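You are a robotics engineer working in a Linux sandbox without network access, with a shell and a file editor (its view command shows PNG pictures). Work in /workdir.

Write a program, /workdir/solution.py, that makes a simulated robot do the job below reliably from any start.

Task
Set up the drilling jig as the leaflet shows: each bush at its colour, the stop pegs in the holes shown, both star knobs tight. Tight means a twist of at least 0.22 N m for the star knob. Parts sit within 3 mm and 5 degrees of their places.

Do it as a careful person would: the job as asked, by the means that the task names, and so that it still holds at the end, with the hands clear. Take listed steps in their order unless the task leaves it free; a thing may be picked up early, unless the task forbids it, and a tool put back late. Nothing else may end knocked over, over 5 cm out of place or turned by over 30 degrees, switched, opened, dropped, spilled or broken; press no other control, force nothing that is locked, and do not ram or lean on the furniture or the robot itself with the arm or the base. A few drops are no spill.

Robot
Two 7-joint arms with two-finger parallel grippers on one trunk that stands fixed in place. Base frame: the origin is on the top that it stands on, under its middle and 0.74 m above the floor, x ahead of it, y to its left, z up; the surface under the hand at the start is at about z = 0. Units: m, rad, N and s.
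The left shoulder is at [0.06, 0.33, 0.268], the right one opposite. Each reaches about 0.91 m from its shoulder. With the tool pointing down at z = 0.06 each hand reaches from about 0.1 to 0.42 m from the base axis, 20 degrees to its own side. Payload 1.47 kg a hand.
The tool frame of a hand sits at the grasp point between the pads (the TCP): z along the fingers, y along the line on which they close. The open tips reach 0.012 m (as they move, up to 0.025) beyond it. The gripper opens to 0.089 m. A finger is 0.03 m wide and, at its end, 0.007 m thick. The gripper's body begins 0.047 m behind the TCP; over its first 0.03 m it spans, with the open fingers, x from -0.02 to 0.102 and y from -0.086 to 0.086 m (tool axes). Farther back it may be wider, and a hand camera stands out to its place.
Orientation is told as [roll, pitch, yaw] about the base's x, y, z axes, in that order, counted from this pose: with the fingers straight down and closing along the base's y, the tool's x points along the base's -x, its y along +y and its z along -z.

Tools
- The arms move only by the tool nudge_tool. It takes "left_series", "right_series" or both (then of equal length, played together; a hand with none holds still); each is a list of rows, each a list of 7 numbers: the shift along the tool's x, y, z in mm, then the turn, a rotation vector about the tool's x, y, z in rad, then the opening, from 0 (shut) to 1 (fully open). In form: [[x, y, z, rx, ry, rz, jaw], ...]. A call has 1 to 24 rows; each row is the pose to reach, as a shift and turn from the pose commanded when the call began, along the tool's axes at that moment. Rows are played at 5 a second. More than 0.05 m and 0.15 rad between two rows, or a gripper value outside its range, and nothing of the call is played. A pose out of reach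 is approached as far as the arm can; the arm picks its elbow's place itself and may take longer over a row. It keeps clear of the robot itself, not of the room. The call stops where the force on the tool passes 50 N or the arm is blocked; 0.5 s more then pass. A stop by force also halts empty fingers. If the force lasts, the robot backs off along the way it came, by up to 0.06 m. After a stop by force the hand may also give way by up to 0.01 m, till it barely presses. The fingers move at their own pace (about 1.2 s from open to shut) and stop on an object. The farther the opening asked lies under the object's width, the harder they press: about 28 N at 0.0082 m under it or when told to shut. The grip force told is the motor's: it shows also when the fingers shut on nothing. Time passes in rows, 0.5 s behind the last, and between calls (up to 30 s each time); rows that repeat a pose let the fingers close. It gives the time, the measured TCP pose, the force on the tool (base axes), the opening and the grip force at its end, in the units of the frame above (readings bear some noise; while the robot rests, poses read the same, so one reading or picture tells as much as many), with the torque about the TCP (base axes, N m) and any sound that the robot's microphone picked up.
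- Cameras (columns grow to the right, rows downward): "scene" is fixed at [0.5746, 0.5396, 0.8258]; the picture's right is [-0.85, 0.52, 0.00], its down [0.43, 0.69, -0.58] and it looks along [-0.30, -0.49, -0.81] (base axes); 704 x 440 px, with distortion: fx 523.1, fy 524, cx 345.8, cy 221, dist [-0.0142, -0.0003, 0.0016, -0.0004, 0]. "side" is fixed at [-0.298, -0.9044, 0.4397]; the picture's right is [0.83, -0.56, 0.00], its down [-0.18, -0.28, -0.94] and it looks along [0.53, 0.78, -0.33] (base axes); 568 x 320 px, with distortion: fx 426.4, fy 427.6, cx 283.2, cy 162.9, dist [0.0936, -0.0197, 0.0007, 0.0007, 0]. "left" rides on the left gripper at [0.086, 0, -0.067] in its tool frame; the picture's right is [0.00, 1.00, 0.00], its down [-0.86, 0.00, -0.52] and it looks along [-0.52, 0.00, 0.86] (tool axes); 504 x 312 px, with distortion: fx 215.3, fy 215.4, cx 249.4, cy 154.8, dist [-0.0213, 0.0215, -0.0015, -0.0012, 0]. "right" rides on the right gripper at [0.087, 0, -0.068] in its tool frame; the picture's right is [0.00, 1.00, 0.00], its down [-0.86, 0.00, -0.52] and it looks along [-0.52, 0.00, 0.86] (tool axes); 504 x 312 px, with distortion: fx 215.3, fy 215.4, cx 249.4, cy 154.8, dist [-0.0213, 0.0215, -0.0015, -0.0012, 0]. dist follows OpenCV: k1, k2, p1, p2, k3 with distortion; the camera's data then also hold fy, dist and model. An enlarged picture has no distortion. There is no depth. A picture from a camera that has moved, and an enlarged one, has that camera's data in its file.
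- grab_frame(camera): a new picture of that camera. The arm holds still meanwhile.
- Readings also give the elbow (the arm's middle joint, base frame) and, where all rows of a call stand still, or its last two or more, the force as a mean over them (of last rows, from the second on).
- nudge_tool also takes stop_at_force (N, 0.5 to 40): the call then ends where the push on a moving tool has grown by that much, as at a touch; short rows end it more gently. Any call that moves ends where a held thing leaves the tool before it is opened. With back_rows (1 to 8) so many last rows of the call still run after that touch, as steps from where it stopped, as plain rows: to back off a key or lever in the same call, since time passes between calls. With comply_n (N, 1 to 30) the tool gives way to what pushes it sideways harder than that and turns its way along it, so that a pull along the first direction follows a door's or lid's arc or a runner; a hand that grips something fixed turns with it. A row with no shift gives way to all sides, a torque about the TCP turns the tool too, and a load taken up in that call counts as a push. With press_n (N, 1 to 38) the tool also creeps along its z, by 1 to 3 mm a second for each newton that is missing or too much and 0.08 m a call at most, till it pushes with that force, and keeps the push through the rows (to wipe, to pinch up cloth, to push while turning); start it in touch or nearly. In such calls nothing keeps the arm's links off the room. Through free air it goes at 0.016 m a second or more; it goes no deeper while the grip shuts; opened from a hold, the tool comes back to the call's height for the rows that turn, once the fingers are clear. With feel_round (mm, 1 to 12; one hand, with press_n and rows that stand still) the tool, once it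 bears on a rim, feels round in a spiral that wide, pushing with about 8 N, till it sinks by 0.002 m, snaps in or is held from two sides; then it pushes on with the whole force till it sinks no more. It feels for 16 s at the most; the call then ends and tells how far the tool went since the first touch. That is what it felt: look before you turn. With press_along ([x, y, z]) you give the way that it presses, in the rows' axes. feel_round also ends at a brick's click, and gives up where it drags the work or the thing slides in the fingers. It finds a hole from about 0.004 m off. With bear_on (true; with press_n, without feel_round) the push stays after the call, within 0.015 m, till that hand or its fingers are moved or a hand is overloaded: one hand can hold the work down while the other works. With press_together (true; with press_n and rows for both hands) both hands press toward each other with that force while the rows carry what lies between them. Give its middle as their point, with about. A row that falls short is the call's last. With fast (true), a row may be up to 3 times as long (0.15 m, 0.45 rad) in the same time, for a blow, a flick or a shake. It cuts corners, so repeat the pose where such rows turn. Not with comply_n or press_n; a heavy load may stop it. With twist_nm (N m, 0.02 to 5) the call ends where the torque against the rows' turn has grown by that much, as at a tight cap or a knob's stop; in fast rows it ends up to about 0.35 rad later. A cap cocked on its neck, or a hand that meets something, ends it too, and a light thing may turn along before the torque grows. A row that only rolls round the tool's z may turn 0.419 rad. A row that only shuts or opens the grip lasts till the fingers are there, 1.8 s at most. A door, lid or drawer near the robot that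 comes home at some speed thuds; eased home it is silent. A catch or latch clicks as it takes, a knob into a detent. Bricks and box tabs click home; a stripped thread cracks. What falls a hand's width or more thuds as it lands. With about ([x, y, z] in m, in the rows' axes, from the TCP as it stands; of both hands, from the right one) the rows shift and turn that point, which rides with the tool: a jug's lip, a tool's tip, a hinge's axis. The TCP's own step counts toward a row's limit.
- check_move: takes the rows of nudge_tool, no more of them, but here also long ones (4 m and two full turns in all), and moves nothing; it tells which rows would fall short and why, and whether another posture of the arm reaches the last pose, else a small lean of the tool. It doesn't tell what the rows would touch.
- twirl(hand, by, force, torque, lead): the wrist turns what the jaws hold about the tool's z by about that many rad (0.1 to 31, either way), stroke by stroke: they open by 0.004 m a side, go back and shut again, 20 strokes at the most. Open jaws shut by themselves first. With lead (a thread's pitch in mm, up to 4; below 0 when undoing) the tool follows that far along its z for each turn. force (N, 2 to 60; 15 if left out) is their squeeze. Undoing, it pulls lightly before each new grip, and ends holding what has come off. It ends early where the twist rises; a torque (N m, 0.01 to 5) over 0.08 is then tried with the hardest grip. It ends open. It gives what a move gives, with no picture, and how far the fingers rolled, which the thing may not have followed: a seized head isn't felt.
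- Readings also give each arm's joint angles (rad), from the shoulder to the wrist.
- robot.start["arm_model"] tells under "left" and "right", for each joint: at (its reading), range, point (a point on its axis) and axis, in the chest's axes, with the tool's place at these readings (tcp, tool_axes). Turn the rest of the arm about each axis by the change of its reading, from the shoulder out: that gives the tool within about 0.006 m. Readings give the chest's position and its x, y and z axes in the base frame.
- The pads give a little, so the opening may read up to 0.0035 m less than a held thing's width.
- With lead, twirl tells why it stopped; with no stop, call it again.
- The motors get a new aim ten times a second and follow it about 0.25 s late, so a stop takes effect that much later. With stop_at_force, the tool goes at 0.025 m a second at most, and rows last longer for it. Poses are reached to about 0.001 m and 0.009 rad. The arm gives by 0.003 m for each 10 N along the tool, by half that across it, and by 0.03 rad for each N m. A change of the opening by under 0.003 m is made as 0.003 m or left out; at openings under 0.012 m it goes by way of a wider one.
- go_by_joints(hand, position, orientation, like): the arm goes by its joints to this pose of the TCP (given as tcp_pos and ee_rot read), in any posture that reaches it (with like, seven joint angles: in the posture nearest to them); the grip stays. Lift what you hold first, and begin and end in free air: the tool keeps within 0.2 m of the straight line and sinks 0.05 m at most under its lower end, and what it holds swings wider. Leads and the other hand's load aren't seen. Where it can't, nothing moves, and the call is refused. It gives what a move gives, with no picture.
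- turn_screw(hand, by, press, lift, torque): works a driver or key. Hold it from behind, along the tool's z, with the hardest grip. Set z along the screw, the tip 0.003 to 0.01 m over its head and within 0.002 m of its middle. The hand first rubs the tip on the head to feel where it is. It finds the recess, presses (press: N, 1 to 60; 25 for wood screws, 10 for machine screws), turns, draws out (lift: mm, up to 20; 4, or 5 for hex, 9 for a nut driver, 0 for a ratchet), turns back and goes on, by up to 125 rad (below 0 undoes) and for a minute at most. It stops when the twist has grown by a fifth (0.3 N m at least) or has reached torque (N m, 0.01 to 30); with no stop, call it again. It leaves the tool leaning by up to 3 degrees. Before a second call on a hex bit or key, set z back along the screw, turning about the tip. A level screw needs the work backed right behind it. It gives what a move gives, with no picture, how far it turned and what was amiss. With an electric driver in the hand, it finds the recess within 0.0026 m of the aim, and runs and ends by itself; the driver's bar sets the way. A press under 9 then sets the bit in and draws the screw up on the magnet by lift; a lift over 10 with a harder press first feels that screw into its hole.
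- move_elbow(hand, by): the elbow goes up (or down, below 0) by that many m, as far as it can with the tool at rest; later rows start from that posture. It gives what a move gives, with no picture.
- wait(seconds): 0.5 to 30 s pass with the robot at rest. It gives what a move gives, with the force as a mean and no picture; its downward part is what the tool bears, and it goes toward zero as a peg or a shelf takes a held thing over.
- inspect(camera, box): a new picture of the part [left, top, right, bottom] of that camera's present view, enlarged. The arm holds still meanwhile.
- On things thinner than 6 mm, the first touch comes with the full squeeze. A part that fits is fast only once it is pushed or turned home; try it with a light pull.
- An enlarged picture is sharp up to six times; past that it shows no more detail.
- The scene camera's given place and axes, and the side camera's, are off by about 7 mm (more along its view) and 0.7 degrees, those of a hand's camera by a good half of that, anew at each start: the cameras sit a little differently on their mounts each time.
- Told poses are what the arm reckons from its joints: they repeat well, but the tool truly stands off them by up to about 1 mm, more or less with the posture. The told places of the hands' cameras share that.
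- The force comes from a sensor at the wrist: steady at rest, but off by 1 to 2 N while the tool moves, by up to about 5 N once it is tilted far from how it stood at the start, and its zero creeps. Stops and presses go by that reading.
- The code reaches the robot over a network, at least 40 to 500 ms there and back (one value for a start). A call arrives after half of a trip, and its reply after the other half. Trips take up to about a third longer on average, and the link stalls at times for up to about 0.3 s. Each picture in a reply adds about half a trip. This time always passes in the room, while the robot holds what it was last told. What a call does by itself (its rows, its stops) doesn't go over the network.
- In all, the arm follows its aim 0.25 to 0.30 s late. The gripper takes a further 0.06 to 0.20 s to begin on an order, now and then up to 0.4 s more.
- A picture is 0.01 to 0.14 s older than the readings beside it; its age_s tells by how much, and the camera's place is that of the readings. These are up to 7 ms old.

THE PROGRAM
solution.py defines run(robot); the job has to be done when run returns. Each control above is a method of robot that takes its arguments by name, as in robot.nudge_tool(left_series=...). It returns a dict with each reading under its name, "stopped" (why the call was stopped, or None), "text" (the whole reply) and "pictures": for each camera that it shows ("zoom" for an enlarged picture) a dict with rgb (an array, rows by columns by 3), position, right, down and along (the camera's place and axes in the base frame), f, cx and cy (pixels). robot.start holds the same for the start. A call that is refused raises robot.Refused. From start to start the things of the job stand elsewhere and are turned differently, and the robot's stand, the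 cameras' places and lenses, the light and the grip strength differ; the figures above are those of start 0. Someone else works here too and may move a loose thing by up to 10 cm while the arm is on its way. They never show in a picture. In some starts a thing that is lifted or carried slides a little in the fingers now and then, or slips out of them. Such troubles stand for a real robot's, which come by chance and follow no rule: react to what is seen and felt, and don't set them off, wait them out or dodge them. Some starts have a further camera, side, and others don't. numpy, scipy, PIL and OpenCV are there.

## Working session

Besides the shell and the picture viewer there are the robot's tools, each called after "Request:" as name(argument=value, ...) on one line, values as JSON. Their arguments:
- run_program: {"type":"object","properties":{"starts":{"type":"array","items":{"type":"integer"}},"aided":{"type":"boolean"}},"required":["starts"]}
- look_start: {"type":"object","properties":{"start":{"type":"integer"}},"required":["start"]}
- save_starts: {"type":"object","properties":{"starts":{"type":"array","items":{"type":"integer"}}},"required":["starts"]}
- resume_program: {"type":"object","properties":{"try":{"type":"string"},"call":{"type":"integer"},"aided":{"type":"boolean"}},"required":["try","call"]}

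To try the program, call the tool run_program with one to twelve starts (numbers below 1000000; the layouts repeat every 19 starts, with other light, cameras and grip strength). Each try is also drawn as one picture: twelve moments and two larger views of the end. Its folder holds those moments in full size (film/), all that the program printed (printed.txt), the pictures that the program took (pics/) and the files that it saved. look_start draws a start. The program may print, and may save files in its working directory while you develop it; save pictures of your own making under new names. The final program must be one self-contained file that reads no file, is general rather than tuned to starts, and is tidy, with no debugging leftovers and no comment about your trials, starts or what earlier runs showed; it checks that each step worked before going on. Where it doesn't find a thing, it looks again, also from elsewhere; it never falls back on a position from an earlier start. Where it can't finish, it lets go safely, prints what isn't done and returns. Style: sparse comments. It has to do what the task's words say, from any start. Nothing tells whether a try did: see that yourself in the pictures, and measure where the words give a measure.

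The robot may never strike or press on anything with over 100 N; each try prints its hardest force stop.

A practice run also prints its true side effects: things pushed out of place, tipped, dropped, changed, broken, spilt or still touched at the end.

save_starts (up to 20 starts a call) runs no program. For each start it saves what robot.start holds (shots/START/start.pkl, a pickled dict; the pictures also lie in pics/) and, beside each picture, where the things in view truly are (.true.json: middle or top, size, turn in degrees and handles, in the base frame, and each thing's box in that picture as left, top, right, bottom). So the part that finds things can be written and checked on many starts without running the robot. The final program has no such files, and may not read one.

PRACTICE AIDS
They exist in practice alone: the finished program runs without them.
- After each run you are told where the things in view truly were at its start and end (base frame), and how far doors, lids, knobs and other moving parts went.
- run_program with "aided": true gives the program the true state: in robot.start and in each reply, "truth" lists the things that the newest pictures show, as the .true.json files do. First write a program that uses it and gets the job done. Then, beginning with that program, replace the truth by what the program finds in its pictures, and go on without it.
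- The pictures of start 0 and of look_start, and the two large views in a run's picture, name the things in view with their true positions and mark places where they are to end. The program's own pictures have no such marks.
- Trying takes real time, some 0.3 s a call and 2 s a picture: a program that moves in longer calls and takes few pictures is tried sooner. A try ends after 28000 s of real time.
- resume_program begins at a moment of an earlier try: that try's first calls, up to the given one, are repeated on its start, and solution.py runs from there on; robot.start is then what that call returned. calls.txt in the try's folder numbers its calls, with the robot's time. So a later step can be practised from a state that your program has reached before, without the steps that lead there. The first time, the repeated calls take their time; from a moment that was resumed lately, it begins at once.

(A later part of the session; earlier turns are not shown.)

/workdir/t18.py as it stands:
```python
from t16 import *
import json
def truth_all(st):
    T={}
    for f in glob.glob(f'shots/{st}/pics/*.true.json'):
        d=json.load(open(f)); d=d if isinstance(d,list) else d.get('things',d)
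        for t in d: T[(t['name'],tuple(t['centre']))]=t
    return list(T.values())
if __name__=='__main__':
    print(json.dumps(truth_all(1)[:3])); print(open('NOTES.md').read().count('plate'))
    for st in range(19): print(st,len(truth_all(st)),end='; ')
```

```bash
cd /workdir && cat src/54_fitter.py src/60_job.py; cat exp/trace.py; cat t19.py; cat mk
```

```text
# ---------------------------------------------------------------- putting parts in their seats

PITCH, TIGHT, STROKE = 1.25 * MM, 0.27, 4 * np.pi / 3
PUSH_FITS = ('peg', *BORES)


class Fitter(Hands):
    """Brings a held part to its seat, which is told in the frame of the part that it goes on."""

    def bring(self, arm, base, seat):
        """Takes the part over its seat. Returns the seat as seen from there; None if this grasp won't do."""
        room, thing = self.room, arm.held
        for _ in range(3):
            for _, T, _ in itertools.islice(self.planner.seats(arm, thing, inv(arm.grasp), arm.width, base.T @ seat), 5):
                at = T @ inv(arm.grasp)
                if room.travel(arm, shifted(at, Z * (ENTRIES[thing.kind] * MM + 0.045))) and arm.reaches([at]):
                    break
            else:
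                return None
            if not self.has_slid(arm):
                turned = inv(base.T) @ shifted(T, -Z * EARLY.get(thing.kind, 0) * MM)
                return self.sighted(arm, base, arm.look(cube(T[:3, 3], 0.045))) @ turned
        return None

    def sighted(self, arm, base, view):
        """The base's pose as this arm's camera has it."""
        T = arm.plate if base is self.room.plate else base.T
        screens = self.room.low([base]) + (arm.held.solids(view.tool @ arm.grasp) if arm.held else [])
        seen, score = fit([view], base.shape, T, (1, 1, 0.3, 0, 0, 0.3), 1.5 * MM, screens)
        log('base', round(score, 2), (seen - T)[:3, 3] * 1e3, round(np.degrees(yaw_of(seen) - yaw_of(T)), 2))
        return seen if score > 0.45 else T

    def push(self, arm, floor, most, step, zero):
        """Presses down, giving way sideways, till the tool is down to floor or pushes with most. Returns its height."""
        for _ in range(45):
            force = arm.force - zero
            if force[2] > most or arm.T[2, 3] < floor:
                break
            side = 0.25 * MM * force[:2] * (np.linalg.norm(force[:2]) > 0.8)
            if arm.nudge([shifted(arm.aim, [*side, -step])] * 2)['stopped']:
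                break
        height = arm.T[2, 3]
        arm.nudge([pose(arm.T[:3, 3], arm.aim[:3, :3])] * 2)
        return height

    def insert(self, arm, goal):
        """Lowers the part into its seat and lets go."""
        thing = arm.held
        kind, at, entry = thing.kind, goal @ inv(arm.grasp), ENTRIES[thing.kind] * MM
        arm.follow([shifted(at, Z * (entry + 0.04))])
        if arm.follow([shifted(at, Z * (entry + 0.003))], step=0.01, stop_at_force=4):
            raise Trouble(f'the {thing.name} met something over its seat')
        arm.nudge([arm.aim] * 2)
        zero, probe = arm.force, 2.5 * MM if kind in PUSH_FITS else 5 * MM
        touched = arm.follow([shifted(at, Z * (entry - probe))], step=MM, stop_at_force=3)
        log('>> probe', kind, (arm.T - at)[:3, 3] * 1e3 - [0, 0, entry * 1e3], touched)
        if kind == 'knob':
            self.screw_down(arm)
            return self.let_go(arm, goal)
        if touched and not arm.is_empty:
            arm.nudge([arm.aim] * 4, press_n=8, feel_round=3 if kind in PUSH_FITS else 4,
                      press_along=(arm.aim[:3, :3].T @ -Z).tolist())
            arm.aim = pose(arm.T[:3, 3], arm.aim[:3, :3])
        if arm.is_empty or arm.T[2, 3] > at[2, 3] + entry - 1.2 * MM:
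            raise Trouble(f'the {thing.name} did not find its way in')
        if kind in PUSH_FITS:
            above, allowed = self.push(arm, at[2, 3] + entry - 5 * MM, 14, MM, zero) - at[2, 3], entry - 3 * MM
        else:
            early = EARLY.get(kind, 0) * MM
            if arm.T[2, 3] > at[2, 3] + early + 2 * MM:
                arm.follow([shifted(arm.aim, Z * (at[2, 3] + early + MM - arm.aim[2, 3]))], step=0.004, stop_at_force=4)
            above, allowed = self.push(arm, at[2, 3] + (early or -MM), 4 if early else 12, 2 * MM, zero) - at[2, 3], early + 2 * MM
        log('>> in', kind, (arm.T - at)[:3, 3] * 1e3, round(above * 1e3, 1))
        if above > allowed:
            raise Trouble(f'the {thing.name} stuck on its way down')
        self.let_go(arm, goal)

    def screw_down(self, arm):
        """Turns the knob on the stud, stroke by stroke, until it is tight."""
        zero, turned = arm.torque[2], 0.0
        for stroke in range(16):
            by = float(np.clip(STROKE / 2 - arm.q[6], 0.6, STROKE))
            stopped = arm.roll(by, PITCH, twist_nm=0.3)
            turned += by
            if stopped and not arm.is_empty:
                for _ in range(5):
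                    if zero - arm.torque[2] > TIGHT:
                        log('>> tight', round(zero - arm.torque[2], 2), round(turned, 1))
                        return
                    arm.roll(0.2, 0.0, twist_nm=0.08)
            if arm.is_empty:
                break
            if stroke == 0:
                down = arm.aim
                if not arm.follow([backed(down, 0.006)], step=MM, stop_at_force=3):
                    raise Trouble('the knob did not take the thread')
                arm.follow([down])
            arm.set_gap(0.047)
            arm.roll(-STROKE)
            arm.set_gap(0.0)
        raise Trouble('the knob did not become tight')

    def press_home(self, arm, thing):
        """Pushes on a part's top with the shut fingers. Returns how high over its seat it ends."""
        tool = pose(Z * (thing.shape.hull[:, 2].max() + tip_reach(0.0)), DOWN)
        ways = self.planner.stands(arm, variants(thing.kind, thing.T), tool, (0.0,), self.room.solids([thing]))
        for _, T, _ in sorted(itertools.islice(ways, 12), key=lambda way: way[0] + between(arm.T, way[1] @ tool)[1])[:3]:
            at = T @ tool
            if self.room.travel(arm, backed(at, 0.045)):
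                arm.set_gap(0.0)
                zero = arm.force
                arm.follow([backed(at, -0.002)], step=0.002, stop_at_force=3)
                above = self.push(arm, at[2, 3] - 0.003, 36, 2 * MM, zero) - at[2, 3]
                log('>> pressed', thing.kind, round(above * 1e3, 1))
                arm.follow([backed(arm.aim, hover_for(thing))], step=0.02)
                arm.set_gap(0.05)
                return above
        raise Trouble(f'the {thing.name} cannot be pressed home')

    def height_over_seat(self, arm, thing, base):
        """How high the part is seen over its seat; None if it is not seen there, or askew."""
        view = arm.look(cube(thing.middle, thing.shape.radius + 0.012))
        seat = self.sighted(arm, base, view) @ inv(base.T) @ thing.T
        play = 0.5 if thing.shape.radius > 0.05 else 0.15
        slack = (play, play, 3, 2, 2, 0 if thing.kind in ROUND else 15 if thing.kind == 'knob' else 2)
        starts = [seat @ flat_pose(0, 0, 0, yaw) for yaw in ((0, 0.35, 0.7) if thing.kind == 'knob' else (0,))]
        T, score = max((fit([view], thing.shape, T, slack, 3 * MM, self.room.low([thing])) for T in starts), key=lambda f: f[1])
        log('>> seen', thing.kind, round(score, 2), round(painted(view, thing.shape, T)[0], 2), (T - seat)[:3, 3] * 1e3, round(np.degrees(tilt_of(T)), 1), round(np.degrees(yaw_of(inv(seat) @ T)), 1))
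        if score < 0.35 or tilt_of(T) > np.radians(4):
            return None
        if thing.kind == 'bar':
            thing.T = flat_pose(*T[:2, 3], seat[2, 3], yaw_of(T))
        return T[2, 3] - seat[2, 3]
# ---------------------------------------------------------------- the job

ATTEMPTS = 12


class Job:
    def __init__(self, robot):
        self.room = Room(robot)
        self.eyes = Eyes(self.room)
        self.hands = Fitter(self.room, self.eyes)
        self.lost_at = None
        self.left_to_do = ['everything']

    def look_round(self):
        """Finds the jig and the parts and reads the leaflet. Returns the steps: (kind, kind of its base, seat in mm)."""
        room, eyes = self.room, self.eyes
        for arm in room.arms:
            arm.follow([shifted(arm.T, Z * max(0.0, 0.37 - arm.T[2, 3]))])
        for arm in room.arms:
            room.park(arm)
        eyes.find_plate()
        eyes.find_leaflet()
        for arm in room.arms[::-1]:
            eyes.learn_camera(arm)
        eyes.find_leaflet()
        pegs = eyes.read_leaflet()
        eyes.take_stock()
        log('STOCK', pegs, eyes.missing()); compare(room, room.arms[0].robot.start)
        if not room.all_of('bar'):
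            raise Trouble('the guide bar was not found')
        steps = [('fence', 'plate', (32, 0, 5))] + [('riser', 'plate', (*stud, PLATE_TOP)) for stud in STUDS]
        steps += [('bar', 'plate', (10, 0, 48))] + [('washer', 'plate', (*stud, BAR_TOP)) for stud in STUDS]
        steps += [('knob', 'plate', (*stud, BAR_TOP + 2.5)) for stud in STUDS]
        steps += [(colour, 'bar', (*hole, 0.5)) for colour, hole in zip(room.all_of('bar')[0].marks, BUSH_HOLES)]
        return steps + [('peg', 'plate', (*hole, 4)) for hole in pegs]

    def loose(self, kind, goal, attempt):
        """A part of this kind that is not in the jig yet."""
        room = self.room
        for afresh in (False, True):
            if afresh:
                room.things = [t for t in room.things if t.fitted or t is room.plate]
            if kind in self.eyes.missing():
                self.eyes.take_stock(self.lost_at)
            things = sorted((t for t in room.all_of(kind) if not t.fitted), key=lambda t: np.linalg.norm(t.middle - goal[:3, 3]))
            if things:
                return things[attempt // 4 % len(things)]
        raise Missing(f'a {NAMES[kind]} was not found')

    def advance(self, kind, base, seat, attempt, regrasp):
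        """Takes a step as far as it goes in one go. True once the part sits in its place."""
        room, hands = self.room, self.hands
        arm = next((arm for arm in room.arms if arm.held), None)
        if arm is None:
            self.at_hand = self.loose(kind, base.T @ seat, attempt)
            arm, regrasp = hands.pick(self.at_hand, base.T @ seat), False
            if arm is None:
                return False
        if lean_of(arm.grasp) > 1.1:
            arm = hands.hand_over(arm)
        goal = None if regrasp else hands.bring(arm, base, seat)
        if goal is None:
            hands.set_down(arm, base.T @ seat)
            return False
        thing = arm.held
        hands.insert(arm, goal)
        thing.fitted = self.settle(arm, thing, base)
        if not thing.fitted:
            raise Trouble(f'the {thing.name} does not sit in its place')
        return True

    def settle(self, arm, thing, base):
        """Sees that a part is down in its seat, and presses on it if that can help."""
        hands = self.hands
        for attempt in range(3):
            felt = hands.press_home(arm, thing) if thing.kind in PUSH_FITS or (attempt and thing.kind in ('fence', 'bar')) else None
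            seen = hands.height_over_seat(arm, thing, base)
            if seen is None:
                return False
            if abs(seen if felt is None else felt) < 2.2 * MM:
                return True
        return False

    def recover(self):
        """Draws the hands back, and forgets where the part at hand was unless it is still held."""
        room = self.room
        for arm in room.arms:
            arm.call('wait', seconds=0.7)
            if arm.held and arm.is_empty:
                arm.held.T, arm.held = arm.T @ arm.grasp, None
            if arm.T[2, 3] < 0.16:
                arm.follow([pose(arm.T[:3, 3], arm.aim[:3, :3])])
                arm.follow([shifted(arm.aim, Z * 0.075)], step=0.01, stop_at_force=35)
        thing = self.at_hand
        if thing in room.things and not thing.fitted and all(arm.held is not thing for arm in room.arms):
            room.things.remove(thing)
            self.lost_at = thing.middle

    def do(self, kind, base_kind, place):
        base, seat, failures = self.room.all_of(base_kind)[0], pose(np.array(place) * MM), 0
        for attempt in range(ATTEMPTS):
            log('STEP', kind, place, attempt)
            self.at_hand = self.at_hand if attempt else None
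            try:
                if self.advance(kind, base, seat, attempt, failures % 3 == 2):
                    return
            except Missing:
                raise
            except Trouble as trouble:
                print(f'Trying again: {trouble}.'); log('TROUBLE', trouble)
                failures += 1
                self.recover()
        raise Trouble(f'the {NAMES[kind]} could not be put in its place')

    def work(self):
        steps = self.look_round()
        for done, step in enumerate(steps):
            self.left_to_do = [NAMES[kind] for kind, _, _ in steps[done:]]
            self.do(*step)
        self.left_to_do = []

    def clear_hands(self):
        for arm in self.room.arms:
            if arm.held:
                self.hands.set_down(arm, self.room.plate.T)
            self.room.park(arm)


def run(robot):
    job = Job(robot)
    for part in (job.work, job.clear_hands):
        try:
            part()
        except Trouble as trouble:
            print(f'Stopped: {trouble}.'); log('STOPPED', trouble)
    print('Not done: ' + ', '.join(job.left_to_do) if job.left_to_do else 'The jig is set up.')
import pickle, time
np.set_printoptions(precision=3, suppress=True, linewidth=220)
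LOG = open('log.txt', 'a'); SHOTS = []; T0 = time.time(); NCALL = [0]
def log(*a):
    print(*a, file=LOG, flush=True)
_call = Arm.call
def call(self, name, **kw):
    t = time.time()
    try:
        r = _call(self, name, **kw)
    except Trouble as e:
        log('   !! refused', name, e); raise
    NCALL[0] += 1
    opts = {k: v for k, v in kw.items() if not k.endswith('series') and k not in ('position', 'orientation', 'like', 'hand', 'camera')}
    head = f'   #{NCALL[0]} {self.side[0]} {name} {time.time() - t:.1f}s'
    if name == 'check_move':
        if 'fall short' in r['text']: log(head, r['text'][17:200])
    elif name not in ('inspect', 'grab_frame'):
        known = ('time_s', 'left_', 'right_', 'chest', 'left joints', 'right joints')
        extra = ' | '.join(l for l in r['text'].split('\n') if not l.startswith(known + ('head pan', 'stops so far'))).replace('; the commanded pose is now the measured one', ' [=meas]').replace("; the commanded pose now lies on the row's line, as far along as the tool got", ' [line]').replace('the force on the tool changed by as much as was asked', 'touch').replace('it sank and bears again, or is held from two sides', 'sank')
        log(head, f"t={r.get('time_s')}", len(kw.get(self.side + '_series', [])), opts or '', 'p', self.T[:3, 3] * 1e3, 'F', self.force, 'gap %.1f' % (self.gap * 1e3), *(('q', self.q.round(2)) if name == 'go_by_joints' else ()), extra)
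    return r
Arm.call = call
_look = Arm.look
def look(self, *a, **k):
    v = _look(self, *a, **k)
    import sys
    f = sys._getframe(1)
    SHOTS.append(dict(tag=f'{f.f_back.f_code.co_name}.{f.f_code.co_name}', call=NCALL[0], hand=self.side, data=dict(rgb=v.rgb, position=v.told[:3, 3], right=v.told[:3, 0], down=v.told[:3, 1], along=v.told[:3, 2], f=v.f[0], fy=v.f[1], cx=v.centre[0], cy=v.centre[1], dist=v.dist),
                      T={self.side: v.tool}, gap={self.side: self.gap}, mount=self.mount.copy(), truth=self.state.get('truth'), hue=self.hue))
    log(f'   #{NCALL[0]} {self.side[0]} picture {len(SHOTS) - 1} {SHOTS[-1]["tag"]} zoom {v.f[0] / 215.3:.1f}')
    return v
Arm.look = look
def save_shots():
    pickle.dump(SHOTS, open('shots.pkl', 'wb')); pickle.dump(ERR, open('err.pkl', 'wb')); log('real time', time.time() - T0, 'cpu', time.process_time())

_aimed = Arm.aimed_at
def aimed_at(self, T, reply):
    if not reply['stopped']: ERR.append((NCALL[0], self.side, (T[:3, 3] - self.aim[:3, 3]) * 1e3, (self.T[:3, 3] - T[:3, 3]) * 1e3, np.degrees(turn_of(self.T[:3, :3] @ T[:3, :3].T))))
    _aimed(self, T, reply)
ERR = []; Arm.aimed_at = aimed_at
def importable():
    import sys, types
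    M = types.ModuleType(Arm.__module__); M.__dict__.update(globals()); sys.modules[Arm.__module__] = M
def checkpoint(obj, arms):
    importable()
    keep = [a.robot for a in arms]
    for a in arms: a.robot = None
    pickle.dump(obj, open(f'check_{NCALL[0]}.pkl', 'wb'))
    for a, r in zip(arms, keep): a.robot = r
    log('CHECKPOINT', NCALL[0])

TNAMES = {'pinned fence': ('fence', 18.5), 'riser block': ('riser', 15), 'guide bar': ('bar', 7), 'wide washer': ('washer', 1.25), 'star knob': ('knob', 12.5), 'brass stop peg': ('peg', 16), 'bush holder': ('holder', 11), **{c + ' drill bush': (c, 13.25) for c in BORES}}
def compare(room, start):
    seen = {(t['name'], tuple(t['centre'])): t for tr in [start.get('truth')] + [s['truth'] for s in SHOTS] for t in tr or []}
    for th in room.things:
        c = [(np.linalg.norm(d), d * 1e3, t['tilt']) for t in seen.values() if TNAMES.get(t['name'], (0,))[0] == th.kind for d in [apply(th.T, [0, 0, TNAMES[t['name']][1] * MM]) - t['centre']]]
        if c:
            b = min(c, key=lambda x: x[0]); log('CMP', 'BAD' if b[0] > 0.003 or abs(b[2] - np.degrees(tilt_of(th.T))) > 5 else 'ok ', th.kind, round(th.score, 2), b[1], b[2], round(np.degrees(tilt_of(th.T))))
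    log('CMP leaflet', [(t['centre'], t['yaw']) for t in seen.values() if t['name'] == 'leaflet'])

_run = run
def run(robot):
    try:
        _run(robot)
    finally:
        save_shots()
from t16 import *
from t18 import truth_all
lib.compare=lambda *a:None
S,room,E,TR=setup(15,96); R=pickle.load(open('runs/015_start96/room.pkl','rb'))
for k,T,sc in R['things'][1:]: E.note(Thing(k,T,sc))
E.note(true_thing('knob',[t for t in TR['knob'] if t['centre'][1]<-0.3][0]))
P=Planner(room); pl=room.plate.T
G={'fence':(32,0,5),'riser':(10,100,18),'bar':(10,0,48),'washer':(10,100,62),'knob':(10,100,64.5),'peg':(-42,80,4),**dict.fromkeys(BORES,(10,54,48.5))}
for th in room.things[2:]:
    t=time.time(); pp=P.plans(th,pl@pose(np.array(G[th.kind])*MM)); print('   ',th.middle*1e3,round(time.time()-t,1))
    if tilt_of(th.T)>.6:
      for arm,grip,T,gap in pp[:6]:
        arm.held,arm.grasp,arm.width=th,inv(grip.T),grip.width; arm.state[arm.side+'_finger_gap']=grip.width; t=time.time()
        if lean_of(grip.T)>1.1:
            m=list(itertools.islice(P.meetings(arm,room.other(arm)),2)); print('   meet',arm.side,[(arm.polar(M@grip.T).round(2),room.other(arm).polar(M@take).round(2),take[:3,3]*1e3) for M,take,w in m],time.time()-t)
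        else: print('   rest',[T[:3,3] for T in itertools.islice(P.resting_places(arm,pl@pose(np.array(G[th.kind])*MM)),2)],time.time()-t)
        arm.held=None
#!/bin/bash
cd /workdir
python3 - "$@" <<'PY'
import sys,glob
parts=[open(f).read().strip('\n') for f in sorted(glob.glob('src/*.py'))]
open('lib.py','w').write('\n\n\n'.join(parts)+'\n')
parts+=[open(f).read().strip('\n') for f in sys.argv[1:]]
open('solution.py','w').write('\n\n\n'.join(parts)+'\n')
PY
python3 -m py_compile solution.py && wc -l solution.py
```

```bash
cd /workdir && sed -i 's/        self.lost_at = None/        self.lost_at = self.at_hand = None/' src/60_job.py && ./mk exp/trace.py
```

```text
1984 solution.py
```

Request:
run_program(starts=[99,97], aided=true)

```text
start 99: the program ran to its end; ended at 946 s after 529 calls; force stops 2, the hardest at 68 N; side effects: jig knob is still touched; picture: runs/016_start99/film.png
truly, at the start (base frame, m): pinned fence middle [0.236, -0.424, 0.019], turned -86.0 degrees; red drill bush middle [0.514, -0.281, 0.013], turned 153.0 degrees; yellow drill bush middle [0.398, -0.196, 0.022], turned 117.0 degrees; green drill bush middle [0.398, -0.275, 0.022], turned -90.0 degrees; blue drill bush middle [0.482, -0.178, 0.013], turned 72.0 degrees; guide bar middle [0.437, 0.304, 0.027], turned -84.0 degrees; riser block middle [0.298, 0.442, 0.015], turned 164.0 degrees; wide washer middle [0.288, 0.333, 0.023], turned -107.0 degrees; brass stop peg middle [0.539, -0.425, 0.016], turned 8.0 degrees; riser block middle [0.138, 0.051, 0.015], turned -70.0 degrees; wide washer middle [0.275, 0.287, 0.023], turned -107.0 degrees; brass stop peg middle [0.569, -0.325, 0.016], turned 87.0 degrees; star knob middle [0.241,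 -0.142, 0.013], turned -128.0 degrees; star knob middle [0.252, -0.224, 0.013], turned -59.0 degrees; bush holder middle [0.422, -0.255, 0.011], turned -90.0 degrees; leaflet middle [0.62, 0.022, 0.133], turned -93.0 degrees
truly, at the end (base frame, m): pinned fence middle [0.387, 0.05, 0.024], turned 90.0 degrees; red drill bush middle [0.514, -0.281, 0.013], turned 153.0 degrees; yellow drill bush middle [0.398, -0.196, 0.022], turned 117.0 degrees; green drill bush middle [0.398, -0.275, 0.022], turned -90.0 degrees; blue drill bush middle [0.482, -0.178, 0.013], turned 72.0 degrees; guide bar middle [0.365, 0.05, 0.055], turned -90.0 degrees; riser block middle [0.365, -0.05, 0.033], turned 90.0 degrees; wide washer middle [0.365, -0.049, 0.063], turned -172.0 degrees; brass stop peg middle [0.539, -0.425, 0.016], turned 8.0 degrees; riser block middle [0.365, 0.15, 0.033], turned 180.0 degrees; wide washer middle [0.365, 0.15, 0.063], turned -152.0 degrees; brass stop peg middle [0.569, -0.325, 0.016], turned 87.0 degrees; star knob middle [0.365, 0.15, 0.082], turned -130.0 degrees; star knob middle [0.252, -0.225, 0.15], turned -55.0 degrees; bush holder middle [0.422, -0.255, 0.011], turned -90.0 degrees; leaflet middle [0.62, 0.022, 0.133], turned -93.0 degrees
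Trying again: the riser block could not be lifted.
Trying again: the left arm was stopped on its way: stopped in row 1 (left hand): the held thing left the tool; the commanded pose is now the measured one.
Trying again: the fingers caught on something beside the guide bar.
Trying again: the knob did not become tight.
Trying again: the left arm was stopped on its way: stopped (left hand): the force on the tool passed its limit at 68 N (the readings are from after the stop); the commanded pose is now the measured one.
Trying again: the left arm was stopped on its way: stopped in row 1 (left hand): the force on the tool passed its limit at 54 N (the readings are from after the stop); the commanded pose is now the measured one.
Trying again: there is no place to set the star knob down.
Trying again: there is no place to set the star knob down.
Trying again: there is no place to set the star knob down.
Trying again: there is no place to set the star knob down.
Trying again: there is no place to set the star knob down.
Trying again: there is no place to set the star knob down.
Trying again: there is no place to set the star knob down.
Trying again: there is no place to set the star knob down.
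Stopped: the star knob could not be put in its place.
Stopped: there is no place to set the star knob down.
Not done: star knob, star knob, red bush, yellow bush, green bush, blue bush, stop peg, stop peg

start 97: the program ran to its end; ended at 1126 s after 697 calls; force stops 0; side effects: none; picture: runs/016_start97/film.png
truly, at the start (base frame, m): pinned fence middle [0.479, -0.336, 0.019], turned -85.0 degrees; red drill bush middle [0.398, -0.435, 0.022], turned -90.0 degrees; yellow drill bush middle [0.346, -0.332, 0.013], turned -51.0 degrees; green drill bush middle [0.562, -0.381, 0.013], turned -173.0 degrees; blue drill bush middle [0.455, -0.205, 0.013], turned -143.0 degrees; guide bar middle [0.461, 0.12, 0.027], turned -89.0 degrees; riser block middle [0.141, 0.214, 0.015], turned 175.0 degrees; wide washer middle [0.168, 0.128, 0.023], turned -92.0 degrees; brass stop peg middle [0.294, -0.573, 0.016], turned -177.0 degrees; riser block middle [0.146, -0.136, 0.015], turned -111.0 degrees; wide washer middle [0.167, 0.08, 0.023], turned -92.0 degrees; brass stop peg middle [0.559, -0.475, 0.016], turned 46.0 degrees; star knob middle [0.23, -0.295, 0.013], turned -46.0 degrees; star knob middle [0.266, -0.47, 0.013], turned -43.0 degrees; leaflet middle [0.611, -0.133, 0.133], turned -90.0 degrees; bar rest middle [0.461, 0.12, 0.01], turned -89.0 degrees
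truly, at the end (base frame, m): pinned fence middle [0.387, -0.15, 0.024], turned 90.0 degrees; red drill bush middle [0.398, -0.435, 0.022], turned -90.0 degrees; yellow drill bush middle [0.346, -0.332, 0.013], turned -51.0 degrees; green drill bush middle [0.562, -0.381, 0.013], turned -173.0 degrees; blue drill bush middle [0.455, -0.205, 0.013], turned -143.0 degrees; guide bar middle [0.461, 0.12, 0.027], turned -89.0 degrees; riser block middle [0.141, 0.214, 0.015], turned 175.0 degrees; wide washer middle [0.168, 0.128, 0.023], turned -92.0 degrees; brass stop peg middle [0.294, -0.573, 0.016], turned -177.0 degrees; riser block middle [0.365, -0.05, 0.033], turned 180.0 degrees; wide washer middle [0.167, 0.08, 0.023], turned -92.0 degrees; brass stop peg middle [0.559, -0.475, 0.016], turned 46.0 degrees; star knob middle [0.23, -0.295, 0.013], turned -46.0 degrees; star knob middle [0.266, -0.47, 0.013], turned -43.0 degrees
Trying again: no grip on the riser block can be reached.
Trying again: no grip on the riser block can be reached.
Trying again: no grip on the riser block can be reached.
Trying again: no grip on the riser block can be reached.
Trying again: no grip on the riser block can be reached.
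Trying again: no grip on the riser block can be reached.
Trying again: no grip on the riser block can be reached.
Trying again: no grip on the riser block can be reached.
Trying again: no grip on the riser block can be reached.
Trying again: no grip on the riser block can be reached.
Trying again: no grip on the riser block can be reached.
Trying again: no grip on the riser block can be reached.
Stopped: the riser block could not be put in its place.
Not done: riser block, guide bar, washer, washer, star knob, star knob, red bush, yellow bush, green bush, blue bush, stop peg, stop peg
```

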